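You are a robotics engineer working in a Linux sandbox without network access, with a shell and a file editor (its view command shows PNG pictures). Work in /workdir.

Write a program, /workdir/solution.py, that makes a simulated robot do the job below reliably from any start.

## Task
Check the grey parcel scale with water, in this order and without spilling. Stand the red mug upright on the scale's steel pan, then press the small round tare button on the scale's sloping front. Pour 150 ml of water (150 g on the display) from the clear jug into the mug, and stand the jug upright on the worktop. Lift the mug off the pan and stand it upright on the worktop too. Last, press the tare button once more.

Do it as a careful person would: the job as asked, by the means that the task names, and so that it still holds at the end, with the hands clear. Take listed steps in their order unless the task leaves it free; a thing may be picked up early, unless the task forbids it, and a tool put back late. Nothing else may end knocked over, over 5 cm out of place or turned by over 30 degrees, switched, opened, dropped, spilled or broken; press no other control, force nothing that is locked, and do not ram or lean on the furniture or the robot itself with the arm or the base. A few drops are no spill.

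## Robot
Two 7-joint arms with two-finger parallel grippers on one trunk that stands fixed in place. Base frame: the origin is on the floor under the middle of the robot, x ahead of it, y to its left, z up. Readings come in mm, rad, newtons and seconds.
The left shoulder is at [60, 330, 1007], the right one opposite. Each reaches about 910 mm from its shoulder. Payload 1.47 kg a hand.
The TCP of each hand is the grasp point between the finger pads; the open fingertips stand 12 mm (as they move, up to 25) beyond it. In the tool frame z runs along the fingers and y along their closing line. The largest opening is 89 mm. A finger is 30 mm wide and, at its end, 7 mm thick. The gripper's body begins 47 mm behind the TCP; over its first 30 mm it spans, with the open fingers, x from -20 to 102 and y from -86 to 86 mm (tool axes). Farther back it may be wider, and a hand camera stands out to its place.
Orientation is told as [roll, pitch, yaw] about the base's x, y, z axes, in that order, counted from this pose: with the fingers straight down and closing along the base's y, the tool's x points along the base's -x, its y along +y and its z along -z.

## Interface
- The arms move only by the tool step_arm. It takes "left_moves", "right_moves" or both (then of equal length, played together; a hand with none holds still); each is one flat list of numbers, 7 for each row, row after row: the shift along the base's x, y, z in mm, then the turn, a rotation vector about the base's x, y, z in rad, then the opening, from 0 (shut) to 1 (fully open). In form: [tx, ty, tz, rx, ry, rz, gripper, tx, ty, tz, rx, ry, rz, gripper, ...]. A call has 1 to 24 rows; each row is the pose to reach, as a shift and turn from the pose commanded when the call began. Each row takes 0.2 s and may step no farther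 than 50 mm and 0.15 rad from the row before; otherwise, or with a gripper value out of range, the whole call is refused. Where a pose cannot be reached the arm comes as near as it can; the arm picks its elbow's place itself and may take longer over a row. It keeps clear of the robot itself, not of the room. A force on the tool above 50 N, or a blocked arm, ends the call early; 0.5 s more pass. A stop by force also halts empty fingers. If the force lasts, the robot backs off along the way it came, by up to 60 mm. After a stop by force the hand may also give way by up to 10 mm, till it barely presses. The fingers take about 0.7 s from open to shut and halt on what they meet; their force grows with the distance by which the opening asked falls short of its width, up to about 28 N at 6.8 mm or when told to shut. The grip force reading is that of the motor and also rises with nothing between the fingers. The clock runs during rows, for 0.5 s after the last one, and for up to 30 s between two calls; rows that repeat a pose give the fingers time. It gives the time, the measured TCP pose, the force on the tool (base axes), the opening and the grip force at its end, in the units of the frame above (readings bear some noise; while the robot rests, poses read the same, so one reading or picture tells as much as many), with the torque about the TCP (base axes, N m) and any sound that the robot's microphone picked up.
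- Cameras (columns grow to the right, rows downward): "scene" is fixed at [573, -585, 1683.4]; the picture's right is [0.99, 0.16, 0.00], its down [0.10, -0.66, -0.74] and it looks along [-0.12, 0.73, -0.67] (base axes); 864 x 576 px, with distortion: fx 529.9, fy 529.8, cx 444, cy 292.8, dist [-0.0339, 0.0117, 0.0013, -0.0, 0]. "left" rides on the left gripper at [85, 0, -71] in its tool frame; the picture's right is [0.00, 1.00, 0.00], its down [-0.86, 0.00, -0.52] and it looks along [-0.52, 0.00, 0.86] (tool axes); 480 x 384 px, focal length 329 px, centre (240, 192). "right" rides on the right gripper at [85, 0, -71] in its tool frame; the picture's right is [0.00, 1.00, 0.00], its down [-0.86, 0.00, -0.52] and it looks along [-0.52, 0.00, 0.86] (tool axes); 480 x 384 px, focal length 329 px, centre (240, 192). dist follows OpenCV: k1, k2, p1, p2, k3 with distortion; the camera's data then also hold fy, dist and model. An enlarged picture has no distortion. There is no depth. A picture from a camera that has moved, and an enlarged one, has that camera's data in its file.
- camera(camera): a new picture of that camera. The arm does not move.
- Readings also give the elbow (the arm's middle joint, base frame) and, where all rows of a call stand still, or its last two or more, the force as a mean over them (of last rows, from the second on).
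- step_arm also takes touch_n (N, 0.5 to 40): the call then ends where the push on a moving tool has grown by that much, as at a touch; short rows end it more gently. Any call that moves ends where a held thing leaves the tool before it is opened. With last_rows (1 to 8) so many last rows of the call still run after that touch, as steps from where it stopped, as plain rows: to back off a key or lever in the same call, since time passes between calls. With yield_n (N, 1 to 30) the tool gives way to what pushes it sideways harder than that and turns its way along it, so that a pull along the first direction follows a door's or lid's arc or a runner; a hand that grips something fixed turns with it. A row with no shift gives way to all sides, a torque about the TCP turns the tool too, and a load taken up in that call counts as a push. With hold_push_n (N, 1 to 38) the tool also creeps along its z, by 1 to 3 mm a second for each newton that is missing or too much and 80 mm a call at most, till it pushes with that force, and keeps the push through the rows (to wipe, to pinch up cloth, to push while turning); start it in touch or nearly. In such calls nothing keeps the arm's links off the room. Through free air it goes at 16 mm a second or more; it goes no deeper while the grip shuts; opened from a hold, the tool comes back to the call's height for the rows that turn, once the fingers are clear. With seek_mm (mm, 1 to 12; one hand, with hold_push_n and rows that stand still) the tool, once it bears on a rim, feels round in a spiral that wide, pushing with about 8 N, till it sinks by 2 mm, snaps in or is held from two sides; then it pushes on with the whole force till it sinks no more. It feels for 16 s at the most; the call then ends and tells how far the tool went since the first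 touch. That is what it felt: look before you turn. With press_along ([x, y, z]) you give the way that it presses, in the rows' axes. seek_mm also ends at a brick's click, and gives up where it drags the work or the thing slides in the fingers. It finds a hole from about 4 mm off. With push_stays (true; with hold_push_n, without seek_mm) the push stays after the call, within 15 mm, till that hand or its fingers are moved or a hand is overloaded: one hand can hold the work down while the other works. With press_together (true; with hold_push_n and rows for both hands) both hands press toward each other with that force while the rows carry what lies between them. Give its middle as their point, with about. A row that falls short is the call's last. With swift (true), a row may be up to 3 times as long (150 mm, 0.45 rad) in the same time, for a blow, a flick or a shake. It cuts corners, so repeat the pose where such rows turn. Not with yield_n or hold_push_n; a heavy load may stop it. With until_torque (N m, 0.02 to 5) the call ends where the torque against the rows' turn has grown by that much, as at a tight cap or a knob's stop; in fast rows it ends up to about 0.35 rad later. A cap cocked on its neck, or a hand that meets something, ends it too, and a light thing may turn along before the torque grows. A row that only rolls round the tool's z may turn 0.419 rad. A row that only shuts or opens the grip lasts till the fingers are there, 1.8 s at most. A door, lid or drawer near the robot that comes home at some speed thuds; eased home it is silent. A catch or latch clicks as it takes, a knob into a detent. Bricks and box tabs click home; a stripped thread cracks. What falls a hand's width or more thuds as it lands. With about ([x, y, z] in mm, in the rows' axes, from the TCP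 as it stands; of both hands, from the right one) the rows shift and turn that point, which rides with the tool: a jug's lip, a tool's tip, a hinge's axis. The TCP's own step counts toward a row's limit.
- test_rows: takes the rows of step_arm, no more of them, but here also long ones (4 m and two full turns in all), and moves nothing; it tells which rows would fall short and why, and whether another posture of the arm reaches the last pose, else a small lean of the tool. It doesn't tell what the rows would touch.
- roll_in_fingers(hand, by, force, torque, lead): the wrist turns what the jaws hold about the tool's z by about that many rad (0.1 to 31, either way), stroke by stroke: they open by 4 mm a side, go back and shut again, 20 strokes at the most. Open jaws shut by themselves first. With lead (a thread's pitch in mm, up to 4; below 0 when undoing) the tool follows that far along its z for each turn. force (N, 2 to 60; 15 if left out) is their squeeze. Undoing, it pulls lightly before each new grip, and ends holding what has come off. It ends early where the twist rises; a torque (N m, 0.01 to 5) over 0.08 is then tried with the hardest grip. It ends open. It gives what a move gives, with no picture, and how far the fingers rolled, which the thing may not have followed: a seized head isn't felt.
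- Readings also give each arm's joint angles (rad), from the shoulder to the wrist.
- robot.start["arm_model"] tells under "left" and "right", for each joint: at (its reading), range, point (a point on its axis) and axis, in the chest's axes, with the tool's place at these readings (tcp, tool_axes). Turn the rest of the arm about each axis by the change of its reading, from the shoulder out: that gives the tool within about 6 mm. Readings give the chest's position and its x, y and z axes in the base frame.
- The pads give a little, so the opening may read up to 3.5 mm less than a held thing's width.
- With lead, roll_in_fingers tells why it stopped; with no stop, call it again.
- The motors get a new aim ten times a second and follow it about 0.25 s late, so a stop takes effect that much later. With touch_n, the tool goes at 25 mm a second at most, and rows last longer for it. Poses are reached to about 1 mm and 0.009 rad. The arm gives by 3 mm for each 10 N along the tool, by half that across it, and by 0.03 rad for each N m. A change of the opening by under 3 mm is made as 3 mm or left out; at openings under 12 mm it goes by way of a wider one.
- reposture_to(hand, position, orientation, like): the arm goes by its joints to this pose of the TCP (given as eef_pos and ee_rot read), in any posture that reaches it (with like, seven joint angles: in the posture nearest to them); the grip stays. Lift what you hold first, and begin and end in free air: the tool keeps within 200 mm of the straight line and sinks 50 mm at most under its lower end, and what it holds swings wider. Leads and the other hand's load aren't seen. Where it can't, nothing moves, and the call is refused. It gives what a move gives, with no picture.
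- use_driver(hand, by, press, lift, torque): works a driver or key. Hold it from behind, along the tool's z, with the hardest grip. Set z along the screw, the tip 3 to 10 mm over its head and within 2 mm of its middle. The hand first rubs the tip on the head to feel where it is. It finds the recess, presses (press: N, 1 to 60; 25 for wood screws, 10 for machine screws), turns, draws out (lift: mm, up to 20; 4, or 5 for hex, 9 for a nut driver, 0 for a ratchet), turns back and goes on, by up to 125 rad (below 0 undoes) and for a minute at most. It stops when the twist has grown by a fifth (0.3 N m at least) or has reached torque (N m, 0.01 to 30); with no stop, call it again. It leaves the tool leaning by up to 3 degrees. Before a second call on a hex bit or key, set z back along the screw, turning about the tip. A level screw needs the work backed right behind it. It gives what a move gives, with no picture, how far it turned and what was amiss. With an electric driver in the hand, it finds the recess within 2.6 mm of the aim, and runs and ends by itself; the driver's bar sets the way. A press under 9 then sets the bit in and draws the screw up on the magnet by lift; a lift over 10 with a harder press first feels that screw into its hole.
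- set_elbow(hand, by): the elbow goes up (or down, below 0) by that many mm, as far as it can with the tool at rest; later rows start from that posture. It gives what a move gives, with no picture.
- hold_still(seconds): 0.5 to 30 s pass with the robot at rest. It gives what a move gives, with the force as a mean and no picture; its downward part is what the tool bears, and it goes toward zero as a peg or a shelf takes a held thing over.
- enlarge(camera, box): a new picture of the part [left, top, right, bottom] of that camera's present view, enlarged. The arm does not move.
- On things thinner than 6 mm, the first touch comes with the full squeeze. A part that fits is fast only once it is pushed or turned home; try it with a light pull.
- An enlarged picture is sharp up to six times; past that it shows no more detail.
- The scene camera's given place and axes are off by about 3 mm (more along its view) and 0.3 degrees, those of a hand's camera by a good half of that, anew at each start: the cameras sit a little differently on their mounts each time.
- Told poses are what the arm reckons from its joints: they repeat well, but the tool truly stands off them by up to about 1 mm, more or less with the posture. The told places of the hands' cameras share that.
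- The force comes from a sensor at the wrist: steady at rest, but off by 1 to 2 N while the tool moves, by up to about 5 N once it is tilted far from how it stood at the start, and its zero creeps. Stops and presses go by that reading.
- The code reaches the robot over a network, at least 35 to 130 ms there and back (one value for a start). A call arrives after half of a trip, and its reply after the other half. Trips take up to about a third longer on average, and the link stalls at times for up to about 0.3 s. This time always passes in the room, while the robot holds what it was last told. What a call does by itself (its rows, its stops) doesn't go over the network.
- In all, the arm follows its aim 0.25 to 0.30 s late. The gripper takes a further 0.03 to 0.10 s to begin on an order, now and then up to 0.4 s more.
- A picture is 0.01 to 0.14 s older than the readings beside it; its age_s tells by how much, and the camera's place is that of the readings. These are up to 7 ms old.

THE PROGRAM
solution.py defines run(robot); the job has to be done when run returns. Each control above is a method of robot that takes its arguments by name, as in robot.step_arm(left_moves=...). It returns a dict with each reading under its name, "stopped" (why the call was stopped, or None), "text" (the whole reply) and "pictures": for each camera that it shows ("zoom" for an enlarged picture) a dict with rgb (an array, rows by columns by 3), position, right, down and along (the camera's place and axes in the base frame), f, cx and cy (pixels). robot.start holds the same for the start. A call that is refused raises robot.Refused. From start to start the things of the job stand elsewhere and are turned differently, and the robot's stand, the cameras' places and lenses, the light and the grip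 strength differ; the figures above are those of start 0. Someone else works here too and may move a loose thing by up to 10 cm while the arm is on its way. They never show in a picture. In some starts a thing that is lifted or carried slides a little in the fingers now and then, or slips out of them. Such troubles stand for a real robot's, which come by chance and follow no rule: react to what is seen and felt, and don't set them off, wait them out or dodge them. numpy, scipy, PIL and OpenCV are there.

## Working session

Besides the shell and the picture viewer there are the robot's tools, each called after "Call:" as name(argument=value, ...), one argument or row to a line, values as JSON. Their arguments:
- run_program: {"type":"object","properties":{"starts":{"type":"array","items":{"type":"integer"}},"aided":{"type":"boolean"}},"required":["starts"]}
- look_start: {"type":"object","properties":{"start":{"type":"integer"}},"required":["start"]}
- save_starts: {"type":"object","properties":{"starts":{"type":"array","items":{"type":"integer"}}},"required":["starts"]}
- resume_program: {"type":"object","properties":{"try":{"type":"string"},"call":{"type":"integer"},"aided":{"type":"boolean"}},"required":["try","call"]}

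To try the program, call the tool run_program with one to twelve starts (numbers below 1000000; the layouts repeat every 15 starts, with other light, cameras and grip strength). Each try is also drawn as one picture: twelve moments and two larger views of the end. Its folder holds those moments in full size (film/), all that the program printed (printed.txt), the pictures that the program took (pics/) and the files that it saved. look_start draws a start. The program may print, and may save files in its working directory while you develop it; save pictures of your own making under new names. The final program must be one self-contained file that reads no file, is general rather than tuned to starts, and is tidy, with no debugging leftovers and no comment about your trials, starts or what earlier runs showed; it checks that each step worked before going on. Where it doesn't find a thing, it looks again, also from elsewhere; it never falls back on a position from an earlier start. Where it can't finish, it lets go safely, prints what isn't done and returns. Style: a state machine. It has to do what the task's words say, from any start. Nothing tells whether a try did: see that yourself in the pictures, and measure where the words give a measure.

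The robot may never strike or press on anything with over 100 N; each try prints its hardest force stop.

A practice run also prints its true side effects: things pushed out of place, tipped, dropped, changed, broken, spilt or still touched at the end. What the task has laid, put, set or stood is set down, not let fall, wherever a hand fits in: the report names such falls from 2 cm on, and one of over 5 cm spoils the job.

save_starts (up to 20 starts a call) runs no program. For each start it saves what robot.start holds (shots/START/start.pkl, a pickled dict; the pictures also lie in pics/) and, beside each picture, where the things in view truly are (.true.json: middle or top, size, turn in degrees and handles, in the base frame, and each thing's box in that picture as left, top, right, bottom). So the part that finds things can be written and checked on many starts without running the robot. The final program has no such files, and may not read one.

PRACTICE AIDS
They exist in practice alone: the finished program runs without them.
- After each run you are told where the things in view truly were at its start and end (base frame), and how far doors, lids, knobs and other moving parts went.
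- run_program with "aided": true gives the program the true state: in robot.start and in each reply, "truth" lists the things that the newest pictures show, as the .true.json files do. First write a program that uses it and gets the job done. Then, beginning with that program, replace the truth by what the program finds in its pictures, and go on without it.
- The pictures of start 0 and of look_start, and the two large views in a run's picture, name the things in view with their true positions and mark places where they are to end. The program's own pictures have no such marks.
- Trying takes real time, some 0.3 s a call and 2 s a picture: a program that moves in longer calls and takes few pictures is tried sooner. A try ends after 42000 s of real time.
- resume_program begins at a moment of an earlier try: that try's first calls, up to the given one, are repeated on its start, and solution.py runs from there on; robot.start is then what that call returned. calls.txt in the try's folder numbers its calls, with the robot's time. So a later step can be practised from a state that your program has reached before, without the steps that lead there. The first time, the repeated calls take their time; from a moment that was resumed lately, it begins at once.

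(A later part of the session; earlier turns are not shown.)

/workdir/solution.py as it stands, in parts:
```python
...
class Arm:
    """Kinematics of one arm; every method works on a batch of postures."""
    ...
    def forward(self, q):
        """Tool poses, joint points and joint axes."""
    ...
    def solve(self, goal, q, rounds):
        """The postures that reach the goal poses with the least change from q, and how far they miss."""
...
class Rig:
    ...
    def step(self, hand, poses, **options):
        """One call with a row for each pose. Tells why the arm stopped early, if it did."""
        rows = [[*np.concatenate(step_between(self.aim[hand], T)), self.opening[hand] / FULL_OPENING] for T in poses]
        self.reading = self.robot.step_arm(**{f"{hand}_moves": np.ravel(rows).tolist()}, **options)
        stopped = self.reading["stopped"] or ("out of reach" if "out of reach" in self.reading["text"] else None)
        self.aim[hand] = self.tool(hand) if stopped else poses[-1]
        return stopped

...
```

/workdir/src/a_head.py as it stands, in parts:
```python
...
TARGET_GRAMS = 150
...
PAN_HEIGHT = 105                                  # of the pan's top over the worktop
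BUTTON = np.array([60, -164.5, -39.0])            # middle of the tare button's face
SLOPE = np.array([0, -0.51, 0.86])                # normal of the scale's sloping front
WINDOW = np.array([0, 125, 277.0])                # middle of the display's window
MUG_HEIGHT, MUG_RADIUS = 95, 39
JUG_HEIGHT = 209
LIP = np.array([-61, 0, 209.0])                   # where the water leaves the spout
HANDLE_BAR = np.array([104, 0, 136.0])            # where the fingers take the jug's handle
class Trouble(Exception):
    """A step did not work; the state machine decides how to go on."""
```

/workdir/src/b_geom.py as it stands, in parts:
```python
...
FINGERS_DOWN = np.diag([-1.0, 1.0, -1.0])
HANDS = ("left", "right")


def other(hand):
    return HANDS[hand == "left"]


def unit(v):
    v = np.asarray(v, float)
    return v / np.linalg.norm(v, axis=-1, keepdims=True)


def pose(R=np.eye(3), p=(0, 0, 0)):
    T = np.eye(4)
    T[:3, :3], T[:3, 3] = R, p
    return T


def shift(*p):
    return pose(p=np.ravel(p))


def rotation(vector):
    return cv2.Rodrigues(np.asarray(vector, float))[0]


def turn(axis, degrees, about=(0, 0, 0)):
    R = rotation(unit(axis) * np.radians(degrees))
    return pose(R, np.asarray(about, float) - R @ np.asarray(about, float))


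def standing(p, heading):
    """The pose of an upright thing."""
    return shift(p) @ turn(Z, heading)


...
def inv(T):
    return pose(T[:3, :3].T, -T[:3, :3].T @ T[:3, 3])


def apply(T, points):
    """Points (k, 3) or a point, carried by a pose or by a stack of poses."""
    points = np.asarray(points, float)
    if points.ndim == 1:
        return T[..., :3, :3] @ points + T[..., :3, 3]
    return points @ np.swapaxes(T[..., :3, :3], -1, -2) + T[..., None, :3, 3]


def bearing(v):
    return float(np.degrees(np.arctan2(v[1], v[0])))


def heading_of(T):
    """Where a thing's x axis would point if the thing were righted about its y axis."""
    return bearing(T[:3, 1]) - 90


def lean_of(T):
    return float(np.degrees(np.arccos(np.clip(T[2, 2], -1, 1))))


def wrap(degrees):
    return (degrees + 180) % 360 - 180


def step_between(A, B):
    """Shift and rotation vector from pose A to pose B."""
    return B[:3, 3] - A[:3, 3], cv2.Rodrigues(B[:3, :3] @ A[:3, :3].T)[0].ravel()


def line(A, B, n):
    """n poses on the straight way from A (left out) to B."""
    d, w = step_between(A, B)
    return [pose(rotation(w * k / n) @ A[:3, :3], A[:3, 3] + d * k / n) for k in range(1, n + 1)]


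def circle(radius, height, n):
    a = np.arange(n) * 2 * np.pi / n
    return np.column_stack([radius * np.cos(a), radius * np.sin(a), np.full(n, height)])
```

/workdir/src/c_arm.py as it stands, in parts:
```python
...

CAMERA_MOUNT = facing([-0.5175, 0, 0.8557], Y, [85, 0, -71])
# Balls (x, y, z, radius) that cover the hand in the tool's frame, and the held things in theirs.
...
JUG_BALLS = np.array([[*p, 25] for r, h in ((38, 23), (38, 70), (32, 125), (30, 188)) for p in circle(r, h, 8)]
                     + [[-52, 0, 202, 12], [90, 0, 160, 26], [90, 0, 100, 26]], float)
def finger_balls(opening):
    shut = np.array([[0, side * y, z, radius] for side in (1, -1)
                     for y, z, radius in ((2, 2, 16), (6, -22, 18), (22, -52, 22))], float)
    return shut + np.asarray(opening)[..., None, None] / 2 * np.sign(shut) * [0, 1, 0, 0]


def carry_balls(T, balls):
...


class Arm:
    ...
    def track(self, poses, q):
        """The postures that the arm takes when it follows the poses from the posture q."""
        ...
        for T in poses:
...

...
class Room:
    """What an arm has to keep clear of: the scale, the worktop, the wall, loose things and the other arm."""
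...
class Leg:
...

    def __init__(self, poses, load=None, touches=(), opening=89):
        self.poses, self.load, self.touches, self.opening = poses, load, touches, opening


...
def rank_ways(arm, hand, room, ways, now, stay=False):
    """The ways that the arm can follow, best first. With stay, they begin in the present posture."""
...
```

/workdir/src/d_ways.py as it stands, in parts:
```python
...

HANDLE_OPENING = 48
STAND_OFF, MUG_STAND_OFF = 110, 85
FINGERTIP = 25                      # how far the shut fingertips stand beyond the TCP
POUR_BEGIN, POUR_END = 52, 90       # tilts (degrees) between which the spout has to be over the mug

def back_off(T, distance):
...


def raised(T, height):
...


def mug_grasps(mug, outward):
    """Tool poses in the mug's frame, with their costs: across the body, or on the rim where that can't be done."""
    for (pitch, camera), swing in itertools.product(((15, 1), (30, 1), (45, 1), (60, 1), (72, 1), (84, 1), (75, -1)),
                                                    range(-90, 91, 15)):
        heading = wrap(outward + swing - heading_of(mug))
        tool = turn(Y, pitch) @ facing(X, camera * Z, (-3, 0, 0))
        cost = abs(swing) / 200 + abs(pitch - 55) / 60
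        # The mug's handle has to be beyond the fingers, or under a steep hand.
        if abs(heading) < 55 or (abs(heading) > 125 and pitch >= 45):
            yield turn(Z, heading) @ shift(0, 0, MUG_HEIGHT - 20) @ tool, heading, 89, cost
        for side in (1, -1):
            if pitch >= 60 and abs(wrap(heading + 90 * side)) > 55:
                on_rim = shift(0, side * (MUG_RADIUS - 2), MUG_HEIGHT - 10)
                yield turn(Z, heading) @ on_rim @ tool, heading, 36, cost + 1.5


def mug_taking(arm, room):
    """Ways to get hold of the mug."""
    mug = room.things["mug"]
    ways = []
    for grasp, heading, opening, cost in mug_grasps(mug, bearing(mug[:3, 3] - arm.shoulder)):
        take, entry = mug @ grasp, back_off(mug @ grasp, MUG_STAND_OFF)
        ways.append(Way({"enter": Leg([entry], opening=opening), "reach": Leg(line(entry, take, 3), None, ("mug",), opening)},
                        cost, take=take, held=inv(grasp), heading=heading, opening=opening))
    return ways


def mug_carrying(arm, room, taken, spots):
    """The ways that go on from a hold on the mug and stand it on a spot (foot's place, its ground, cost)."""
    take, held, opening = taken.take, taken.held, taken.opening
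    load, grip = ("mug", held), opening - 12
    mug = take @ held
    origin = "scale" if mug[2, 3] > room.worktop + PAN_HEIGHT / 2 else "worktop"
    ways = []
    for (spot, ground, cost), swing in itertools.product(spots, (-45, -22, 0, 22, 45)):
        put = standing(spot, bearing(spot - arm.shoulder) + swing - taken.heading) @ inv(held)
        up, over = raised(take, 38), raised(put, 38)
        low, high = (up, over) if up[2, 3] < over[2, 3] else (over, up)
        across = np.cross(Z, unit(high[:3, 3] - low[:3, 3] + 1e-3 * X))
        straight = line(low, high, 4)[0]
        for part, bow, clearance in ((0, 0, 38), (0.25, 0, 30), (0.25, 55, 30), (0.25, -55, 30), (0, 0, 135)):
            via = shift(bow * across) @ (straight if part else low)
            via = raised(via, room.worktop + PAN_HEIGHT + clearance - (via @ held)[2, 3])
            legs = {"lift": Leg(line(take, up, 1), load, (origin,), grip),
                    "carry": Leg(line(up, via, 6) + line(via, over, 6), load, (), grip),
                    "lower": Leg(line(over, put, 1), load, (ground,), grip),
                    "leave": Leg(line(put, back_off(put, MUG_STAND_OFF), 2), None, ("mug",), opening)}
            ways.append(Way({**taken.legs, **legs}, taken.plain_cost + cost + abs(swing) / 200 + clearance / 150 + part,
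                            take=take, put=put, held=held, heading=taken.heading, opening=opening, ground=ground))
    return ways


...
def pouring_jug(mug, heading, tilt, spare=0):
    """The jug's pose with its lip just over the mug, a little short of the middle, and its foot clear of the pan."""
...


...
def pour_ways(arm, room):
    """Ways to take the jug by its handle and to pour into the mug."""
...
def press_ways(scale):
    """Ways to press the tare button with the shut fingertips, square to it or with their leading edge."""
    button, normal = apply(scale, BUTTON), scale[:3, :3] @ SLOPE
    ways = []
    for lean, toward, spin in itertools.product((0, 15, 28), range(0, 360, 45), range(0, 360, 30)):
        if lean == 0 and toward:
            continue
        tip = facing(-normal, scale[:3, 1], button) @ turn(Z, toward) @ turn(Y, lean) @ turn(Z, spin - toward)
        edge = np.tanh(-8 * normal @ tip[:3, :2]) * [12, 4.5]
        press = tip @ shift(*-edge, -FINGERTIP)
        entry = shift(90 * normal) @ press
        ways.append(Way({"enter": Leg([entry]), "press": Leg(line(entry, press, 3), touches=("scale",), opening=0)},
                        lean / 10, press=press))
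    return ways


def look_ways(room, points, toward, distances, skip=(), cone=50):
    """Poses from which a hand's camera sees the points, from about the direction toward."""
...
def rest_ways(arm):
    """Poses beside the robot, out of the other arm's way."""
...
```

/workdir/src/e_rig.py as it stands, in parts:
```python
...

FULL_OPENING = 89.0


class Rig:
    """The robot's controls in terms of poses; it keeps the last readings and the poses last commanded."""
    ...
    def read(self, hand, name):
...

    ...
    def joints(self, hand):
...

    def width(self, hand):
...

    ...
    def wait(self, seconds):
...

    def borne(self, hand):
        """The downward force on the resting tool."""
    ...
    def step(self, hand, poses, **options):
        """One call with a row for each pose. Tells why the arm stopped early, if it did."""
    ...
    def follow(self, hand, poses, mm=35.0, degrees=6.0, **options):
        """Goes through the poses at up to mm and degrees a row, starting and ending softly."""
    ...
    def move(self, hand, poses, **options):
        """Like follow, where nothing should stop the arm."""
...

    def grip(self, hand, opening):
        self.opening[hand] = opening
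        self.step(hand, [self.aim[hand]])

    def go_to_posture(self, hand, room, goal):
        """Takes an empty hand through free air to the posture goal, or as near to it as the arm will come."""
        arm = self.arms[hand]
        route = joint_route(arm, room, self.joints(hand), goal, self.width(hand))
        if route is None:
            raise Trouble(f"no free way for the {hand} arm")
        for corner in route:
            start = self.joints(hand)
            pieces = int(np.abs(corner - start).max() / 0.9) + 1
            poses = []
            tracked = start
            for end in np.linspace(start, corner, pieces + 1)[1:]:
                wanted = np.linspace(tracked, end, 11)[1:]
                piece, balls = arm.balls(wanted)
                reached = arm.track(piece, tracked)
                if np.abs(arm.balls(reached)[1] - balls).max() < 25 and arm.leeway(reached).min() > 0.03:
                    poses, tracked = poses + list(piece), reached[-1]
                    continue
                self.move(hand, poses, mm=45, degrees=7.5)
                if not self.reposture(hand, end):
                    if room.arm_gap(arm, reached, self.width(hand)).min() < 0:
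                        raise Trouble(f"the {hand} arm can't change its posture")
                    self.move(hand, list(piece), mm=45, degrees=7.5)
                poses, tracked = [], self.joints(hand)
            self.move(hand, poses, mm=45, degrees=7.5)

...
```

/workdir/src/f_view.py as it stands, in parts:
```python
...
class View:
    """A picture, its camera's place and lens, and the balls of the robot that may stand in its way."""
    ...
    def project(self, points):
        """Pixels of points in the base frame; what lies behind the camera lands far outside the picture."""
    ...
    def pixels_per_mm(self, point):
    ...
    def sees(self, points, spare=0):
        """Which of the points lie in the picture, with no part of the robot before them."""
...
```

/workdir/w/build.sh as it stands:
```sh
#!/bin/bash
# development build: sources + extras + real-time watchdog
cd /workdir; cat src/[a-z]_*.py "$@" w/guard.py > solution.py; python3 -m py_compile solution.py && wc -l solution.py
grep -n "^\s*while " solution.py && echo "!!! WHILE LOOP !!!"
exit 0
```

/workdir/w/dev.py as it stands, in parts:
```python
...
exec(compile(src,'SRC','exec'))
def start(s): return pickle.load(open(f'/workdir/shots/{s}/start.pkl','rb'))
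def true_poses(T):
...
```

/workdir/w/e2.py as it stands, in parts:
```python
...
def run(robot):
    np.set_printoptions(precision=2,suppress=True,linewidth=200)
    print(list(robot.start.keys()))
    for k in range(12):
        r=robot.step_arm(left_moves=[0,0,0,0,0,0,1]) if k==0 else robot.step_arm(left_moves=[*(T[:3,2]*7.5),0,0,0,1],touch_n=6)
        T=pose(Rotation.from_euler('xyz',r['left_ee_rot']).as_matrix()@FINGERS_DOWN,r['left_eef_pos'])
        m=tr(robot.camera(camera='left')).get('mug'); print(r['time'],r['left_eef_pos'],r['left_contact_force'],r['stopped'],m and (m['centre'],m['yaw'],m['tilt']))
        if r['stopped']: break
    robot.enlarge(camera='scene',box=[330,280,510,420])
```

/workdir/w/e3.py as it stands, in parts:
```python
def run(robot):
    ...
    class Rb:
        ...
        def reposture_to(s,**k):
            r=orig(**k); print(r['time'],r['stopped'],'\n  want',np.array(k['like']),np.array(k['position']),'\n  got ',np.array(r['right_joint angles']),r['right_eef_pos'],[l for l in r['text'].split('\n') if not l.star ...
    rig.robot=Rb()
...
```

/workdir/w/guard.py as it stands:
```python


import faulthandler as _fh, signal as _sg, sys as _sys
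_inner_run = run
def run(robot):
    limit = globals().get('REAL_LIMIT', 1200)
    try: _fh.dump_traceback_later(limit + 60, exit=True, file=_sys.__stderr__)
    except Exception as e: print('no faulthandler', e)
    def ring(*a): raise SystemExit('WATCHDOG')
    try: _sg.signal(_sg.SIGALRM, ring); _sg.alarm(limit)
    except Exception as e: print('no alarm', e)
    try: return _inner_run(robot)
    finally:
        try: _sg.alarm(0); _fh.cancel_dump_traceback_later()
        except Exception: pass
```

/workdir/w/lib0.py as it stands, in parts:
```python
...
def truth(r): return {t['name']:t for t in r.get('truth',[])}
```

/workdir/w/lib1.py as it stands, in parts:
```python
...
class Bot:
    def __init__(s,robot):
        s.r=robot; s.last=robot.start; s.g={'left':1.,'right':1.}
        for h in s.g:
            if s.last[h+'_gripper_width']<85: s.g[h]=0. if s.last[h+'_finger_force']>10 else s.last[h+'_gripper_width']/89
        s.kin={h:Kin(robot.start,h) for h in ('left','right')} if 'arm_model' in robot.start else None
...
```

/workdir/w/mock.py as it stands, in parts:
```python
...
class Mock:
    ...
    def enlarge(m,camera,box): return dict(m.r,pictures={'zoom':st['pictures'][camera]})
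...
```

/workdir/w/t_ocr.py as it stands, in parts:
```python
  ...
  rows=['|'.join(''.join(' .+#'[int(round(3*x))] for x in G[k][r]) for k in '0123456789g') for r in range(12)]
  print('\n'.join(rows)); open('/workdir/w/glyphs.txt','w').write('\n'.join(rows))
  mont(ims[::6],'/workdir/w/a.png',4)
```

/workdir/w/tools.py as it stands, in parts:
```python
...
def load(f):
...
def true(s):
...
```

```bash
cd /workdir && sed -i 's/POUR_BEGIN, POUR_END = 52, 90 /POUR_BEGIN, POUR_END = 52, 92 /' src/d_ways.py && cat > src/i_eyes.py <<'EOF'
# ---------------------------------------------------------------- the cameras

class Eyes:
    """Chooses cameras and takes their pictures. The scene camera's place is corrected by what a hand's camera saw."""

    def __init__(self, rig):
        self.rig = rig
        self.scene_error = np.zeros(3)

    def wrap_picture(self, camera, picture):
        balls = [self.rig.balls(hand) for hand in HANDS if hand != camera]
        if camera in HANDS:
            balls.append(carry_balls(self.rig.tool(camera), finger_balls(self.rig.width(camera))))
        view = View(picture, camera, np.vstack(balls))
        if camera == "scene":
            view.place = shift(-self.scene_error) @ view.place
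        return view

    def outlook(self, camera):
        """What a camera would have in view just now; no picture is taken."""
        view = self.wrap_picture(camera, self.rig.robot.start["pictures"][camera])
        if camera in HANDS:
            view.place = self.rig.tool(camera) @ CAMERA_MOUNT
        return view

    def picture(self, camera, middle=None, radius=0):
        """A new picture, enlarged on the ball round middle."""
        view = self.outlook(camera)
        part = 1 if middle is None else max(2 * radius * view.pixels_per_mm(middle) / view.size[1], 1 / 6)
        if part > 0.8:
            return self.wrap_picture(camera, self.rig.robot.camera(camera=camera)["pictures"][camera])
        size = np.ceil(view.size * part)
        corner = np.clip(np.round(view.project(middle) - size / 2), 0, view.size - size)
        reply = self.rig.robot.enlarge(camera=camera, box=[int(v) for v in (*corner, *(corner + size))])
        return self.wrap_picture(camera, reply["pictures"]["zoom"])

    def pictures(self, points, radius, least=0.4, cameras=CAMERAS):
        """Pictures from the cameras that see enough of the points, best first, each taken only when asked for."""
        middle = points.mean(0)
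        shares = {camera: self.outlook(camera).sees(points, spare=-8).mean() for camera in cameras}
        near = {camera: min(self.outlook(camera).pixels_per_mm(middle), 1.0) for camera in cameras}
        for camera in sorted(cameras, key=lambda c: -shares[c] ** 2 * near[c]):
            if shares[camera] >= least:
                yield self.picture(camera, middle, radius)

    def grams(self, camera, scale):
        return read_display(self.picture(camera, apply(scale, WINDOW), 65), scale)


EOF
cat > src/j_job.py <<'EOF'
# ---------------------------------------------------------------- the job

RIMS = {"mug": circle(MUG_RADIUS, MUG_HEIGHT, 24), "jug": circle(JUG_RADIUS, JUG_HEIGHT, 24)}
TEXT_POINTS = WINDOW + np.array([[x, 0, z] for x in (-50, -17, 17, 50) for z in (-16, 16)])
EMPTY_JUG_GRAMS = 890
WATER_HELD = ((0, 25, 75, 145, 235, 330, 440, 550, 790, 1160), (89, 86, 83, 80, 77, 74, 71, 68, 62, 50))  # ml at tilts
ML_PER_DEGREE = 30
TOLERANCE = 5


class Job:
    """The steps of the job. Each state does its step, checks it and returns the name of the next state."""

    def __init__(self, robot):
        self.rig = Rig(robot)
        self.eyes = Eyes(self.rig)
        self.scale = None
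        self.worktop = min(self.rig.tool(hand)[2, 3] for hand in HANDS) - 100   # till it is seen, the hands keep high
        self.things = {}                    # poses of the mug and the jug as last seen standing
        self.mug_home = None                # where the mug stood on the worktop
        self.parked = set()
        self.way = None                     # the way that a hand is on
        self.retreat = None                 # how that hand gets clear, while it is close to something
        self.load = None                    # name of what it holds
        self.trail = []                     # the poses through which it has carried that
        self.unladen = 0.0                  # its force reading without the load
        self.water = 0.0                    # ml in the jug, by its weight
        self.held = None                    # the jug's pose in the tool's frame, as last seen
        self.display_camera = None
        self.poured = False

    # ------------------------------------------------ planning and moving

    def room(self, hand, swept=()):
        others = np.vstack([self.rig.balls(other(hand)), *swept]) + [0, 0, 0, 15]
        return Room(self.scale, self.worktop, self.things, others)

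    def ranked(self, hand, ways, room=None, stay=False):
        return rank_ways(self.rig.arms[hand], hand, room or self.room(hand), ways, self.rig.joints(hand), stay)

    def go_to(self, ways, room=None):
        """Goes to the beginning of the first of the ranked ways that can be reached, and returns that way."""
        for way in ways[:4]:
            self.parked.discard(way.hand)
            try:
                self.rig.go_to_posture(way.hand, room or self.room(way.hand), way.posture)
            except NoWay:
                continue
            if self.ranked(way.hand, [way], room, stay=True):
                return way
        raise NoWay("no way for the arm")

    def park(self, hand):
        if hand not in self.parked:
            self.go_to(self.ranked(hand, rest_ways(self.rig.arms[hand])))
            self.parked.add(hand)

    def hands_by_nearness(self, point):
        return sorted(HANDS, key=lambda hand: np.linalg.norm(self.rig.arms[hand].shoulder - point))

    def begin(self, plan, purpose):
        """Puts one hand at the beginning of the best way that plan(hand) gives, with the other hand out of its way."""
        for hand in self.hands_by_nearness(self.scale[:3, 3]):
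            self.park(other(hand))
            try:
                self.way = self.go_to(plan(hand))
            except NoWay:
                continue
            self.rig.grip(hand, self.way.opening)
            return self.way
        raise Trouble(f"neither arm has a way to {purpose}")

    def draw_back(self):
        self.rig.move(self.way.hand, [self.retreat @ self.rig.aim[self.way.hand]], mm=15)
        self.retreat = None

    # ------------------------------------------------ looking

    def look_from(self, points, toward, distances, skip, cone=40, swept=()):
        """Takes a free hand to where its camera sees the points, and returns the hand."""
        busy = self.way.hand if self.load else None
        for hand in (hand for hand in self.hands_by_nearness(points.mean(0)) if hand != busy):
            if not busy:
                self.park(other(hand))
            room = self.room(hand, swept)
            try:
                self.go_to(self.ranked(hand, look_ways(room, points, toward, distances, skip, cone), room), room)
            except NoWay:
                continue
            self.rig.grip(hand, FULL_OPENING)
            return hand
        return None

    def vantages(self, point):
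        """Directions from which to look at a thing: steeply from the robot's side, then from its left and right."""
        back = bearing(-point)
        return [apply(turn(Z, back + swing) @ turn(Y, -height), X) for swing, height in ((0, 62), (70, 55), (-70, 55))]

    def glance(self, name, cameras=CAMERAS, least=0.4):
        """Where the thing stands, by the cameras as they are; None if none of them finds it."""
        guess = self.things[name]
        for view in self.eyes.pictures(apply(guess, RIMS[name]), 210, least, cameras):
            seen = (find_mug if name == "mug" else find_jug)(view, guess, self.scale, self.worktop)
            if seen is not None:
                self.things[name] = seen
                return seen
        return None

    def inspect(self, name):
        """Where the thing stands, by a close look with a hand's camera; further looks come from elsewhere."""
        rim = apply(self.things[name], RIMS[name][::3] * [1.9, 1.9, 1])
        for toward, distances in zip(self.vantages(rim.mean(0)), ((300, 380), (380, 460), (380, 460))):
            hand = self.look_from(rim, toward, distances, (name,), cone=30)
            if hand and self.glance(name, (hand,)) is not None:
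                return self.things[name]
        if self.glance(name) is None:
            raise Trouble(f"the {name} isn't seen standing anywhere")
        return self.things[name]

    def find(self, name):
        seen = self.glance(name)
        return self.inspect(name) if seen is None else seen

    def search(self, finder, what):
        """Searches whole pictures: the scene camera's, then the hands' from several places."""
        found = finder(self.eyes.picture("scene"))
        for hand, (ahead, swing) in itertools.product(HANDS, ((520, 0), (620, 45), (620, -45))):
            if found is not None:
                break
            spot = np.array([[ahead, self.rig.arms[hand].shoulder[1] / 2, self.rig.arms[hand].shoulder[2]]])
            looker = self.look_from(spot, apply(turn(Z, 180 + swing) @ turn(Y, -55), X), (520, 620), ("worktop",))
            found = finder(self.eyes.picture(looker)) if looker else None
        if found is None:
            raise Trouble(f"the {what} isn't found")
        return found

    def refresh_scale(self):
        for view in self.eyes.pictures(apply(self.scale, PAN_CORNERS), 330, 0.5, ("scene",)):
            seen = find_scale(view, self.scale, self.worktop)
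            self.scale = self.scale if seen is None else seen

    def find_display_camera(self, swept=()):
        """A camera that reads the display past the arm's balls in swept, and the reading."""
        text, front = apply(self.scale, TEXT_POINTS), -self.scale[:3, 1]
        for camera in CAMERAS:
            view = self.eyes.outlook(camera)
            view.blinds = np.vstack([view.blinds, *swept])
            steady = not (self.load and camera == self.way.hand)
            if steady and unit(view.eye - text.mean(0)) @ front > 0.35 and view.sees(text, spare=12).all():
                grams = self.eyes.grams(camera, self.scale)
                if grams is not None:
                    return camera, grams
        for swing, rise, cone in ((0, 0.3, 55), (40, 0.6, 40), (-40, 0.6, 40)):
            toward = apply(turn(Z, swing), front) + rise * Z
            hand = self.look_from(text, toward, (450, 600, 750, 900), ("display", "post", "wall"), cone, swept)
            grams = self.eyes.grams(hand, self.scale) if hand else None
            if grams is not None:
                return hand, grams
        raise Trouble("the display can't be read")

    def mug_is_on_pan(self):
        return bool(np.all(np.abs(apply(inv(self.scale), self.things["mug"][:3, 3])) < [125, 85, 25]))

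    # ------------------------------------------------ taking and setting down

    def close_in(self, name, stages):
        """Brings the open fingers round the thing, with a look before each stage and before they shut."""
        way, planned = self.way, self.things[name]
        take = way.take
        for distance in (*stages, None):
            seen = self.glance(name, least=0.25)
            if seen is not None:
                turned = wrap(heading_of(seen) - heading_of(planned)) if name == "jug" else 0
                better = shift(seen[:3, 3] - planned[:3, 3]) @ turn(Z, turned, planned[:3, 3]) @ way.take
                if np.linalg.norm(better[:3, 3] - take[:3, 3]) > (12 if distance else 8) or abs(turned) > 10:
                    raise Trouble(f"the {name} has been moved")
                take = better if distance is not None else take
            if distance is not None:
                self.retreat = shift(-(STAND_OFF - distance) * take[:3, 2])
                self.rig.move(way.hand, [back_off(take, distance)], mm=8, touch_n=4)
        return take

    def pick_up(self, name, stages, widths, least_weight):
        hand = self.way.hand
        self.unladen = self.rig.borne(hand)
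        take = self.close_in(name, stages)
        self.rig.grip(hand, 0)
        if not widths[0] < self.rig.width(hand) < widths[1]:
            raise Trouble(f"the fingers have missed the {name}")
        self.load, self.trail = name, [take]
        del self.things[name]
        self.carry([raised(take, 15), *self.way.legs["lift"].poses[name == "jug":]], mm=10, degrees=2)
        weight = self.rig.borne(hand) - self.unladen
        if weight < least_weight:
            raise Trouble(f"the {name} has not come up with the hand")
        return weight

    def carry(self, poses, **pace):
        self.trail += poses
        self.rig.move(self.way.hand, poses, **pace)
        if not self.holds():
            raise Trouble(f"the {self.load} has slipped out of the fingers")

    def holds(self):
        return self.rig.width(self.way.hand) > (1.0 if self.way.opening < HANDLE_OPENING else 8)

    def carry_back(self, to):
        """Goes back along the trail, as far as its pose number to."""
        here = self.rig.aim[self.way.hand]
        apart = [np.linalg.norm(d) + 300 * np.linalg.norm(w) for d, w in (step_between(here, T) for T in self.trail)]
        back = self.trail[to:max(int(np.argmin(apart)), to) + 1][::-1]
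        self.rig.move(self.way.hand, back, mm=18, degrees=3)
        self.trail = self.trail[:to + 1]

    def lower(self, deepest):
        """Lowers the load until its ground bears some of it; deepest is as far as the tool may go."""
        hand = self.way.hand
        hanging = self.rig.borne(hand)
        for _ in range(5):
            if not self.rig.follow(hand, [deepest], mm=2.5, touch_n=3):
                break
            self.rig.step(hand, [raised(self.rig.aim[hand], -1)])
            if self.rig.borne(hand) < hanging - 0.9:
                return
        raise Trouble(f"the {self.load} has found no ground")

    def set_down_mug(self, put):
        self.rig.move(self.way.hand, [raised(put, 24)], mm=10)
        self.lower(raised(put, -20))
        self.release(put @ self.way.held)

    def set_down_jug(self):
        """The jug hangs spout down in the fingers: its front edge lands first, and it is rolled flat over that edge."""
        hand, take = self.way.hand, self.trail[0]
        jug = take @ self.way.held
        self.carry_back(2)
        self.rig.move(hand, [raised(take, 55)], mm=10, degrees=2)
        self.lower(raised(take, -15))
        touch = self.rig.aim[hand]
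        height = touch[2, 3] - take[2, 3] + HANDLE_BAR[2]
        reach = HANDLE_BAR[0] + JUG_FOOT_RADIUS
        back = reach - np.sqrt(max(reach ** 2 + HANDLE_BAR[2] ** 2 - height ** 2, 0))
        flat = shift(np.clip(back, 0, 45) * jug[:3, 0]) @ take
        for _ in range(4):
            stopped = self.rig.follow(hand, [raised(flat, -3)], mm=2.5, touch_n=8)
            if not stopped or self.rig.borne(hand) - self.unladen < -3:
                break
        self.release(flat @ self.way.held)

    def release(self, standing_pose):
        hand = self.way.hand
        self.things[self.load], self.load = standing_pose, None
        self.rig.grip(hand, self.way.opening)
        self.retreat = shift(-STAND_OFF * self.rig.aim[hand][:3, 2])
        self.draw_back()

    def let_go(self):
        """After a trouble: stands what is held where it was taken from, and gets the hand clear."""
        if self.load and self.holds():
            try:
                if self.load == "jug":
                    self.set_down_jug()
                else:
                    self.carry_back(2)
                    self.set_down_mug(self.trail[0])
            except Trouble as trouble:
                print(f"while setting the {self.load} down: {trouble}")
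        if self.load:
            self.release(self.trail[0] @ self.way.held)
        if self.retreat is not None:
            self.rig.grip(self.way.hand, self.way.opening)
            self.draw_back()

    # ------------------------------------------------ the states

    def survey(self):
        for hand in HANDS:
            self.park(hand)
        self.things["mug"] = self.search(lambda view: find_mug(view, None, None, None), "mug")
        self.worktop = self.things["mug"][2, 3]
        self.scale = self.search(lambda view: find_scale(view, None, self.worktop), "scale")
        self.worktop = self.scale[2, 3] - PAN_HEIGHT
        jug_space = apply(self.scale, [0, -330, JUG_HEIGHT - PAN_HEIGHT])
        jug = find_jug(self.eyes.picture("scene", jug_space, 300), None, self.scale, self.worktop)
        self.things["jug"] = standing(jug_space - JUG_HEIGHT * Z, 0) if jug is None else jug
        from_afar = self.glance("mug", ("scene",))
        mug = self.inspect("mug")
        if from_afar is not None and np.linalg.norm(from_afar[:3, 3] - mug[:3, 3]) < 18:
            self.eyes.scene_error += from_afar[:3, 3] - mug[:3, 3]
        self.worktop, self.mug_home = mug[2, 3], mug[:3, 3]
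        self.refresh_scale()
        self.inspect("jug")
        return "take_mug"

    def mug_spots(self):
        """Places for the mug's foot, with their ground and cost: on the pan, or after the pouring on the worktop."""
        if not self.poured:
            return [(apply(self.scale, [r, b, 0]), "scale", cost) for r, b, cost in ((0, -40, 0), (60, -50, 0.6))]
        home = apply(inv(self.scale), self.mug_home)
        places = ((home[:2], 0), ((home[0], -320), 0.3), ((home[0] - 60, -300), 0.6), ((150, -310), 0.8))
        return [(apply(self.scale, [*place, -PAN_HEIGHT]), "worktop", cost) for place, cost in places]

    def take_mug(self):
        mug = self.find("mug")
        if self.mug_is_on_pan() != self.poured:
            return "tare"
        if not self.poured:
            self.mug_home = mug[:3, 3]

        def plan(hand):
            arm, room = self.rig.arms[hand], self.room(hand)
            holds = self.ranked(hand, mug_taking(arm, room), room)
            for some in (holds[:12], holds[12:30], holds[30:70]):
                ways = self.ranked(hand, [w for hold in some for w in mug_carrying(arm, room, hold, self.mug_spots())])
                if ways:
                    return ways
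            return []

        way = self.begin(plan, "carry the mug")
        self.pick_up("mug", (50, 0), (70, 85) if way.opening == FULL_OPENING else (1, 14), 1.5)
        return "stand_mug"

    def stand_mug(self):
        self.carry(self.way.legs["carry"].poses, mm=20, degrees=4)
        self.set_down_mug(self.way.put)
        self.find("mug")
        if self.mug_is_on_pan() == self.poured:
            raise Trouble("the mug doesn't stand where it should")
        return "tare"

    def tare(self):
        self.refresh_scale()
        way = self.begin(lambda hand: self.ranked(hand, press_ways(self.scale)), "press the button")
        button, normal, press = apply(self.scale, BUTTON), self.scale[:3, :3] @ SLOPE, way.press
        for view in self.eyes.pictures(button[None], 45, 1):
            seen = find_button(view, self.scale)
            if seen is not None:
                press = shift(seen - button) @ press
                break
        self.rig.grip(way.hand, 0)
        self.retreat = shift(90 * normal)
        self.rig.move(way.hand, [shift(15 * normal) @ press], mm=18, touch_n=8)
        for force in (6, 8, 10, 12):
            stopped = self.rig.follow(way.hand, [shift(-20 * normal) @ press], mm=2, touch_n=force)
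            if not stopped or "click" in self.rig.reading["text"]:
                break
        self.draw_back()
        grams = self.find_display_camera()[1]
        if grams != 0:
            raise Trouble(f"the display shows {grams} g after the press")
        return "clear" if self.poured else "take_jug"

    def take_jug(self):
        self.find("mug")
        if not self.mug_is_on_pan():
            return "take_mug"
        self.inspect("jug")
        self.begin(lambda hand: self.ranked(hand, pour_ways(self.rig.arms[hand], self.room(hand))), "pour")
        weight = self.pick_up("jug", (55, 0), (11, 28), 6)
        self.water = weight / 9.81e-3 - EMPTY_JUG_GRAMS
        return "aim"

    def see_held_jug(self):
        """Finds how the jug sits in the fingers, with the free hand's camera if the others don't show it."""
        hand = self.way.hand
        tool = self.rig.tool(hand)
        rim = apply(tool @ self.held, RIMS["jug"])
        for toward in (None, *self.vantages(rim.mean(0))):
            if toward is not None and not self.look_from(rim[::3], toward, (400, 520, 650), ("mug",), 50,
                                                         [carry_balls(tool @ self.held, JUG_BALLS[:24])]):
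                continue
            views = list(self.eyes.pictures(rim, 110, 0.5, ("scene", other(hand))))
            jug = fit_held_jug(views, tool @ self.way.held, tool @ self.held)
            if jug is not None:
                self.held = inv(tool) @ jug
                return
        raise Trouble("the jug's spout isn't seen")

    def pouring_tool(self, tilt, spare=0):
        return pouring_jug(self.things["mug"], self.way.heading, tilt, spare) @ inv(self.held)

    def brimming_tilt(self):
        return float(np.interp(self.water, *WATER_HELD))

    def aim(self):
        hand = self.way.hand
        self.carry(self.way.legs["carry"].poses, mm=18, degrees=3)
        self.held = self.way.held @ turn(Y, -6, HANDLE_BAR)
        self.glance("mug")
        if not self.mug_is_on_pan():
            raise Trouble("the mug has left the pan")
        self.carry([self.pouring_tool(tilt, 25) for tilt in (46, 52)], mm=10, degrees=2)
        self.see_held_jug()
        poses = [self.pouring_tool(tilt, 10) for tilt in (55, 60)] + [self.pouring_tool(t) for t in (70, 80, 90)]
        tools, links = self.rig.arms[hand].balls(self.rig.arms[hand].track(poses, self.rig.joints(hand)))
        self.display_camera, _ = self.find_display_camera([*links, *carry_balls(tools @ self.held, JUG_BALLS)])
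        self.carry([self.pouring_tool(min(61, self.brimming_tilt() - 12), 8)], mm=10, degrees=2)
        self.see_held_jug()
        return "pour"

    def grams(self):
        for _ in range(4):
            grams = self.eyes.grams(self.display_camera, self.scale)
            if grams is not None:
                return grams
        raise Trouble("the display can't be read")

    def tilt_to(self, tilt, degrees=3.0):
        now = lean_of(self.rig.aim[self.way.hand] @ self.held)
        tilts = np.linspace(now, tilt, int(abs(tilt - now) / degrees) + 2)[1:]
        if self.rig.step(self.way.hand, [self.pouring_tool(t) for t in tilts]):
            raise Trouble("the arm can't tilt the jug")

    def pour(self):
        tilt = self.brimming_tilt() - 1
        try:
            for _ in range(4):
                grams = self.grams()
                if grams >= TARGET_GRAMS - TOLERANCE:
                    break
                tilt = self.let_run(tilt, grams) - 2
                self.tilt_to(tilt - 12, 4)
                self.rig.wait(0.5)
        finally:
            self.tilt_to(55)
        grams = self.grams()
        if grams < TARGET_GRAMS - 2 * TOLERANCE:
            raise Trouble(f"only {grams} g are in the mug")
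        self.poured = True
        print(f"{grams} g poured")
        return "stand_jug"

    def let_run(self, tilt, grams):
        """Tilts on until the water that is on its way makes up the rest, ever more slowly. Returns the last tilt."""
        self.tilt_to(tilt)
        readings = [(self.rig.reading["time"] - 1, grams)]
        for _ in range(60):
            readings.append((self.rig.reading["time"], self.grams()))
            (then, before), (now, grams) = readings[-3:][0], readings[-1]
            flow = (grams - before) / (now - then)
            if grams + flow * 0.9 >= TARGET_GRAMS - 2 or tilt >= POUR_END + 3:
                break
            wanted = np.clip((TARGET_GRAMS - grams) / 2.8, 6, 25)
            tilt += np.clip(0.8 * flow / ML_PER_DEGREE + 0.06 * (wanted - flow), -1.5, 1.2)
            self.tilt_to(tilt)
        return tilt

    def stand_jug(self):
        self.set_down_jug()
        self.find("jug")
        return "take_mug"

    def clear(self):
        for hand in HANDS:
            self.park(hand)
        self.find("jug")
        self.find("mug")
        return "take_mug" if self.mug_is_on_pan() else "done"


# For each state: what is left undone if it fails for good, and the state that tries it again.
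STATES = {
    "survey": ("finding the mug, the jug and the scale", "survey"),
    "take_mug": ("taking the mug", "take_mug"),
    "stand_mug": ("standing the mug in its place", "take_mug"),
    "tare": ("pressing the tare button", "tare"),
    "take_jug": ("taking the jug", "take_jug"),
    "aim": ("bringing the jug over the mug", "take_jug"),
    "pour": ("pouring 150 g", "take_jug"),
    "stand_jug": ("standing the jug on the worktop", "take_mug"),
    "clear": ("the last look at the mug and the jug", "clear"),
}
MOST_STEPS, MOST_TROUBLES = 60, 5


def run(robot):
    job, state, troubles = Job(robot), "survey", collections.Counter()
    for _ in range(MOST_STEPS):
        try:
            state = getattr(job, state)()
        except Trouble as trouble:
            print(f"{STATES[state][0]}: {trouble}")
            troubles[state] += 1
            try:
                job.let_go()
            except Trouble as further:
                print(f"getting the hand clear: {further}")
            if troubles[state] >= MOST_TROUBLES:
                break
            state = STATES[state][1]
        if state == "done":
            print("The scale is checked.")
            return
    print(f"Not done: {STATES[state][0]}, and the steps after it.")
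EOF
python3 - <<'EOF'
s=open('/workdir/src/a_head.py').read()
s=s.replace("JUG_HEIGHT = 209\n","JUG_HEIGHT, JUG_RADIUS, JUG_FOOT_RADIUS = 209, 49, 50\n")
s=s.replace("BUTTON = np","PAN_CORNERS = np.array([[x, y, 0.0] for x, y in ((-152, -113), (152, -113), (152, 113), (-152, 113))])\nBUTTON = np")
s=s.replace('''how to go on."""
''','''how to go on."""


class NoWay(Trouble):
    """An arm can't get where it should; nothing has been touched."""
''')
open('/workdir/src/a_head.py','w').write(s)
s=open('/workdir/src/b_geom.py').read()
s=s.replace('HANDS = ("left", "right")\n','HANDS = ("left", "right")\nCAMERAS = ("scene", *HANDS)\n')
open('/workdir/src/b_geom.py','w').write(s)
s=open('/workdir/src/e_rig.py').read()
s=s.replace('raise Trouble(f"no free way','raise NoWay(f"no free way').replace('''raise Trouble(f"the {hand} arm can't change''','''raise NoWay(f"the {hand} arm can't change''')
s=s.replace('''    def grip(self, hand, opening):
        self.opening[hand] = opening
        self.step(hand, [self.aim[hand]])
''','''    def grip(self, hand, opening):
        if opening != self.opening[hand]:
            self.opening[hand] = opening
            self.step(hand, [self.aim[hand]])
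''')
open('/workdir/src/e_rig.py','w').write(s)
s=open('/workdir/src/d_ways.py').read()
s=s.replace("lean / 10, press=press))","lean / 10, press=press, opening=FULL_OPENING))").replace("HANDLE_OPENING = 48\n","HANDLE_OPENING, RIM_OPENING = 48, 36\n").replace("heading, 89, cost","heading, FULL_OPENING, cost").replace("heading, 36, cost","heading, RIM_OPENING, cost")
open('/workdir/src/d_ways.py','w').write(s)
s=open('/workdir/src/e_rig.py').read(); s=s.replace("FULL_OPENING = 89.0\n\n\n",""); open('/workdir/src/e_rig.py','w').write(s)
s=open('/workdir/src/c_arm.py').read(); s=s.replace("CAMERA_MOUNT =","FULL_OPENING = 89\nCAMERA_MOUNT =").replace("opening=89","opening=FULL_OPENING"); open('/workdir/src/c_arm.py','w').write(s)
s=open('/workdir/src/d_ways.py').read()
s=s.replace('''line(put, back_off(put, MUG_STAND_OFF), 2)''','''line(put, back_off(put, STAND_OFF), 2)''').replace("back_off(mug @ grasp, MUG_STAND_OFF)","back_off(mug @ grasp, STAND_OFF)").replace("STAND_OFF, MUG_STAND_OFF = 110, 85","STAND_OFF = 100")
open('/workdir/src/d_ways.py','w').write(s)
EOF
cat > w/shadow.py <<'EOF'


# ================= development only: logging, saved views, truth in place of the finders
import pickle, time as _time, traceback
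from scipy.optimize import least_squares
np.set_printoptions(precision=1,suppress=True,linewidth=220)
TRUTH={}; FRESH={}; COUNT=[0]; JOB=[None]; T0=_time.time()
def dirv(deg): a=np.radians(deg); return np.array([np.cos(a),np.sin(a),0])
class Spy:
    def __init__(s,robot): s.r=robot; s.start=robot.start; s.Refused=robot.Refused; s.note(robot.start); s.t=0
    def note(s,r):
        FRESH.clear()
        for t in r.get('truth',[]): TRUTH[t['name']]=t; FRESH[t['name']]=t
    def __getattr__(s,n):
        def call(**k):
            try: r=getattr(s.r,n)(**k)
            except s.Refused as e: log('REFUSED',n,e); raise
            if n in('camera','enlarge'): s.note(r)
            if r.get('stopped'): log('  stop:',r['stopped'][:90])
            for l in r['text'].split('\n'):
                if l.startswith('heard'): log('  ',l)
            if n=='reposture_to':
                d=np.abs(np.subtract(r[k['hand']+'_joint angles'],k['like'])).max(); log('  reposture',k['hand'],'off by %.2f'%d)
            return r
        return call
def log(*a): print('[%6.1f|%4.0f]'%(JOB[0].rig.reading['time'] if JOB[0] else 0,_time.time()-T0),*a,flush=True)
def true_scale():
    if 'parcel scale pan' in TRUTH: p=TRUTH['parcel scale pan']; return standing(p['top'],p['yaw'])
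def true_thing(name,src=None):
    t=(TRUTH if src is None else src).get({'mug':'mug','jug':'water jug'}[name])
    if t is None: return None
    return standing(np.array(t['centre'])-{'mug':19,'jug':24}[name]*dirv(t['yaw'])-[0,0,{'mug':47.3,'jug':105}[name]],t['yaw'])
def true_held(guess):
    j=TRUTH['water jug']
    def res(x):
        T=pose(rotation(x[:3])@guess[:3,:3],guess[:3,3]+x[3:])
        return np.r_[apply(T,[24,0,105])-j['centre'],apply(T,[104.5,0,134])-j['handles'][0],lean_of(T)-j['tilt'],wrap(bearing(T[:3,0])-j['yaw'])*np.cos(np.radians(j['tilt']))]
    x=least_squares(res,np.zeros(6)+1e-3).x; return pose(rotation(x[:3])@guess[:3,:3],guess[:3,3]+x[3:])
def pack(v):
    d=dict(v.__dict__); d['layers']={}; d['rgb']=cv2.imencode('.png',v.rgb)[1]; return d
def shadow(name,truth):
    real=globals().get(name)
    def f(view,*args):
        views=view if isinstance(view,list) else [view]
        try: t=truth(view,*args) if TRUTH else None
        except Exception: t=None
        COUNT[0]+=1
        pickle.dump(dict(name=name,views=[pack(v) for v in views],args=args,truth=t,fresh=dict(FRESH),scene_error=JOB[0].eyes.scene_error.copy()),open(f'v{COUNT[0]:03d}_{name}.pkl','wb'))
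        c=_time.process_time(); got=t if name in USE_TRUTH else real(view,*args); c=_time.process_time()-c
        msg='None' if got is None else str(got if np.ndim(got)<2 else got[:3,3])+(' %.0f'%heading_of(got) if np.ndim(got)==2 else '')
        if got is not None and t is not None and name not in USE_TRUTH:
            P={'fit_held_jug':LIP}.get(name,np.zeros(3))
            msg+=' ERR '+(str(got-t) if np.ndim(got)<2 else str(apply(got,P)-apply(t,P))+' %.1f deg'%np.degrees(np.linalg.norm(step_between(got,t)[1])))
        if name=='fit_held_jug' and got is not None:
            D=inv(args[0])@got; msg+=f' tilt {lean_of(got):.1f} in hand {np.degrees(cv2.Rodrigues(D[:3,:3])[0].ravel())} bar {apply(D,HANDLE_BAR)-HANDLE_BAR}'
        log(f'  v{COUNT[0]}',name,[v.camera for v in views],msg,'%.1fs'%c)
        return got
    globals()[name]=f
shadow('find_mug',lambda v,*a:true_thing('mug'))
shadow('find_jug',lambda v,*a:true_thing('jug'))
shadow('find_scale',lambda v,*a:true_scale())
shadow('find_button',lambda v,S:np.array(TRUTH['parcel scale tare button']['handles'][0]))
shadow('fit_held_jug',lambda vs,nom,g:true_held(g) if vs else None)
_read=read_display
def read_display(view,scale):
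    g=_read(view,scale); COUNT[0]+=1
    pickle.dump(dict(name='read_display',views=[pack(view)],args=(scale,),truth=g),open(f'v{COUNT[0]:03d}_read_display.pkl','wb'))
    j=JOB[0]; extra=''
    if j.load=='jug' and j.held is not None: extra='tilt %.2f  Fz %.1f'%(lean_of(j.rig.tool(j.way.hand)@j.held),j.rig.read(j.way.hand,'contact_force')[2])
    log(f'  v{COUNT[0]} display',view.camera,g,extra); return g
def traced(name,after=None):
    inner=getattr(Job,name)
    def f(self,*a,**k):
        JOB[0]=self; c=_time.process_time()
        if name in STATES: log('==',name)
        r=inner(self,*a,**k)
        if after: log('  ',name,after(self,r,a),'cpu %.0f'%(_time.process_time()-c))
        return r
    setattr(Job,name,f)
for _n in STATES: traced(_n)
traced('begin',lambda j,w,a:f"{w.hand} cost {w.cost:.1f} open {w.opening} pitch {90-lean_of(j.rig.aim[w.hand]@turn(X,180)):.0f} heading {getattr(w,'heading',0):.0f} q {j.rig.joints(w.hand)}")
traced('pick_up',lambda j,r,a:f"weight {r:.1f} width {j.rig.width(j.way.hand)}")
traced('look_from',lambda j,r,a:r)
traced('lower',lambda j,r,a:f"{j.rig.aim[j.way.hand][2,3]-a[0][2,3]:.1f} over deepest, F {j.rig.read(j.way.hand,'contact_force')}")
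_release=Job.release
def _rel(self,p): log('   release F',self.rig.read(self.way.hand,'contact_force'),'unladen %.1f'%self.unladen,'dz %.1f'%(self.rig.aim[self.way.hand][2,3]-self.trail[0][2,3])); _release(self,p)
Job.release=_rel
if DRY:
    def _dry(self):
        log('== dry pour; water %.0f'%self.water); self.tilt_to(55); self.poured=True; return 'stand_jug'
    Job.pour=_dry
elif WATCH_POUR:
    _tilt=Job.tilt_to; N=[0]
    def _t(self,tilt,degrees=3.0):
        _tilt(self,tilt,degrees); N[0]+=1
        if N[0]%4==0 and tilt>66:
            tool=self.rig.tool(self.way.hand); lip=apply(tool@self.held,LIP)
            v=self.eyes.picture('scene',lip,90); cv2.imwrite(f'pour_{N[0]:02d}.png',v.rgb[:,:,::-1])
            if 'water jug' in FRESH:
                J=true_held(tool@self.held); log('   true tilt %.1f'%lean_of(J),'lip off (jug heading axes)',apply(turn(Z,-self.way.heading),apply(J,LIP)-apply(self.things['mug'],MUG_HEIGHT*Z)),'water %.0f'%self.water)
    Job.tilt_to=_t
_job_run=run
def run(robot): return _job_run(Spy(robot))
EOF
cat > w/cfg.py <<'EOF'

REAL_LIMIT=1500; DRY=True; WATCH_POUR=True
USE_TRUTH={'find_mug','find_jug','find_scale','find_button','fit_held_jug'}
EOF
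w/build.sh w/cfg.py w/shadow.py
```

```text
1534 solution.py
```

```bash
cd /workdir && cat > w/mock.py <<'EOF'
# kinematic stand-in for the robot: checks that a build runs to its end before it goes to the simulator
import sys,pickle,json,numpy as np,time,types
sys.path.insert(0,'/workdir/w'); from tools import true,dirv
ns={}; exec(compile(open(sys.argv[2] if len(sys.argv)>2 else '/workdir/solution.py').read(),'solution.py','exec'),ns); N=types.SimpleNamespace(**ns)
ns['pickle']=types.SimpleNamespace(dump=lambda *a:0); ns['pack']=lambda v:0; ns['open']=lambda *a:0
ns['USE_TRUTH']={'find_mug','find_jug','find_scale','find_button','fit_held_jug'}
s=int(sys.argv[1]); st=pickle.load(open(f'/workdir/shots/{s}/start.pkl','rb')); T=true(s)
Rot=N.Rotation; FD=N.FINGERS_DOWN
class Mock:
    class Refused(Exception): pass
    def __init__(m):
        m.start=st; m.r=dict(st,stopped=None,text=''); m.arms={h:N.Arm(st,h) for h in N.HANDS}; m.held=None; m.tare=0; m.water=0; m.onset=75; m.gap=(999,0)
        p=T['parcel scale pan']; m.S=N.standing([*p['top'][:2],1015],p['yaw'])
        m.P={n:N.standing(np.array(T[k]['centre'])-o*dirv(T[k]['yaw'])-[0,0,z],T[k]['yaw']) for n,k,o,z in(('mug','mug',19,47.3),('jug','water jug',24,105))}
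        st['truth']=m.truth()
    def truth(m):
        d=lambda k,P,c,h:dict(name=k,centre=N.apply(P,c),yaw=N.bearing(P[:3,0]),tilt=N.lean_of(P),handles=[N.apply(P,h)])
        return [d('mug',m.P['mug'],[19,0,47.3],[54,0,55]),d('water jug',m.P['jug'],[24,0,105],[104.5,0,134]),dict(name='parcel scale pan',top=m.S[:3,3],yaw=N.heading_of(m.S)),dict(name='parcel scale tare button',handles=[N.apply(m.S,N.BUTTON)])]
    def gross(m): return (300+m.water)*(abs(m.P['mug'][2,3]-1015)<3)
    def set(m,h,q,dt):
        P=m.arms[h].forward(q)[0][0]; m.r['time']+=dt
        m.r[h+'_joint angles']=list(np.ravel(q)); m.r[h+'_eef_pos']=list(P[:3,3]); m.r[h+'_ee_rot']=list(Rot.from_matrix(P[:3,:3]@FD).as_euler('xyz')); F=0
        if m.held and m.held[0]==h:
            n=m.held[1]; m.P[n]=P@m.held[2]; l=N.apply(N.inv(m.S),m.P[n][:3,3]); ground=1015 if abs(l[0])<150 and abs(l[1])<112 else 910
            F=-{'mug':3,'jug':12}[n]+3*max(0,ground-m.P[n][2,3])
        elif m.r[h+'_gripper_width']<1:
            d=N.apply(N.inv(m.S),N.apply(P,[0,0,25]))-N.BUTTON
            if np.linalg.norm(d)<25: F=max(0,-3*(d@N.SLOPE))
        m.r[h+'_contact_force']=[0,0,F]; m.flow(dt); return P,F
    def flow(m,dt):
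        for _ in range(10): m.water+=dt/10*2.2*max(0,N.lean_of(m.P['jug'])-m.onset-m.water/30)**1.8
    def fresh(m): m.r=dict(m.r,stopped=None,text='')
    def reposture_to(m,hand,position,orientation,like): m.fresh(); m.set(hand,np.array(like),2); return m.r
    def hold_still(m,seconds): m.fresh(); m.r['time']+=seconds+.5; m.flow(seconds+.5); return m.r
    def camera(m,camera):
        p=dict(st['pictures'][camera]); m.flow(.1)
        if camera!='scene': C=m.arms[camera].forward(np.array(m.r[camera+'_joint angles']))[0][0]@N.CAMERA_MOUNT; p.update(position=C[:3,3],right=C[:3,0],down=C[:3,1],along=C[:3,2])
        return dict(stopped=None,text='',pictures={camera:p,'zoom':p},truth=m.truth())
    def enlarge(m,camera,box): return m.camera(camera)
    def step_arm(m,touch_n=50,**k):
        m.fresh()
        for h in N.HANDS:
            if h+'_moves' in k:
                q=np.array([m.r[h+'_joint angles']]); P0=m.arms[h].forward(q)[0][0]; rows=np.reshape(k[h+'_moves'],(-1,7)); assert len(rows)<=24; F0=m.r[h+'_contact_force'][2]
                d=np.diff(np.vstack([np.zeros(7),rows]),axis=0); assert np.linalg.norm(d[:,:3],axis=1).max()<=50 and np.linalg.norm(d[:,3:6],axis=1).max()<=.155,d
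                for r in rows:
                    q,miss=m.arms[h].solve(N.pose(N.rotation(r[3:6])@P0[:3,:3],P0[:3,3]+r[:3]),q,6); P,F=m.set(h,q,.2)
                    if miss[0]>3: m.r['text']='out of reach'; break
                    if F-F0>touch_n:
                        m.r['stopped']='touch'
                        if not m.held: m.tare=m.gross(); m.r['text']='heard: click'
                        break
                m.r['time']+=.5; m.flow(.5)
                if r[6]>0: m.r[h+'_gripper_width']=89*r[6]; m.held=None if m.held and m.held[0]==h else m.held
                elif not m.held:
                    w=0
                    for n,c,rad,wd in(('mug',[0,0,80],48,78),('jug',N.HANDLE_BAR,10,17)):
                        dd=np.linalg.norm(N.apply(m.P[n],c)-P[:3,3])
                        if dd<rad: m.held=(h,n,N.inv(P)@m.P[n]); w=4 if n=='mug' and dd>25 else wd
                    m.r[h+'_gripper_width']=w
        return m.r
M=Mock(); ns['_read']=lambda v,S:int(5*round((M.gross()-M.tare)/5))
t=time.time(); ns['run'](M); print('mock ended after %.0f s, robot time %.0f'%(time.time()-t,M.r['time']))
EOF
sed -i 's/DRY=True/DRY=False/' w/cfg.py; w/build.sh w/cfg.py w/shadow.py; cd /tmp/mock && OMP_NUM_THREADS=1 timeout 250 python3 /workdir/w/mock.py 1 | grep -v " v[0-9]* find" | cut -c1-170
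```

```text
1534 solution.py
[   0.0|   0] == survey
finding the mug, the jug and the scale: no way for the arm
[   0.0|   0] == survey
finding the mug, the jug and the scale: no way for the arm
[   0.0|   0] == survey
finding the mug, the jug and the scale: no way for the arm
[   0.0|   0] == survey
finding the mug, the jug and the scale: no way for the arm
[   0.0|   1] == survey
finding the mug, the jug and the scale: no way for the arm
Not done: finding the mug, the jug and the scale, and the steps after it.
mock ended after 1 s, robot time 0
```

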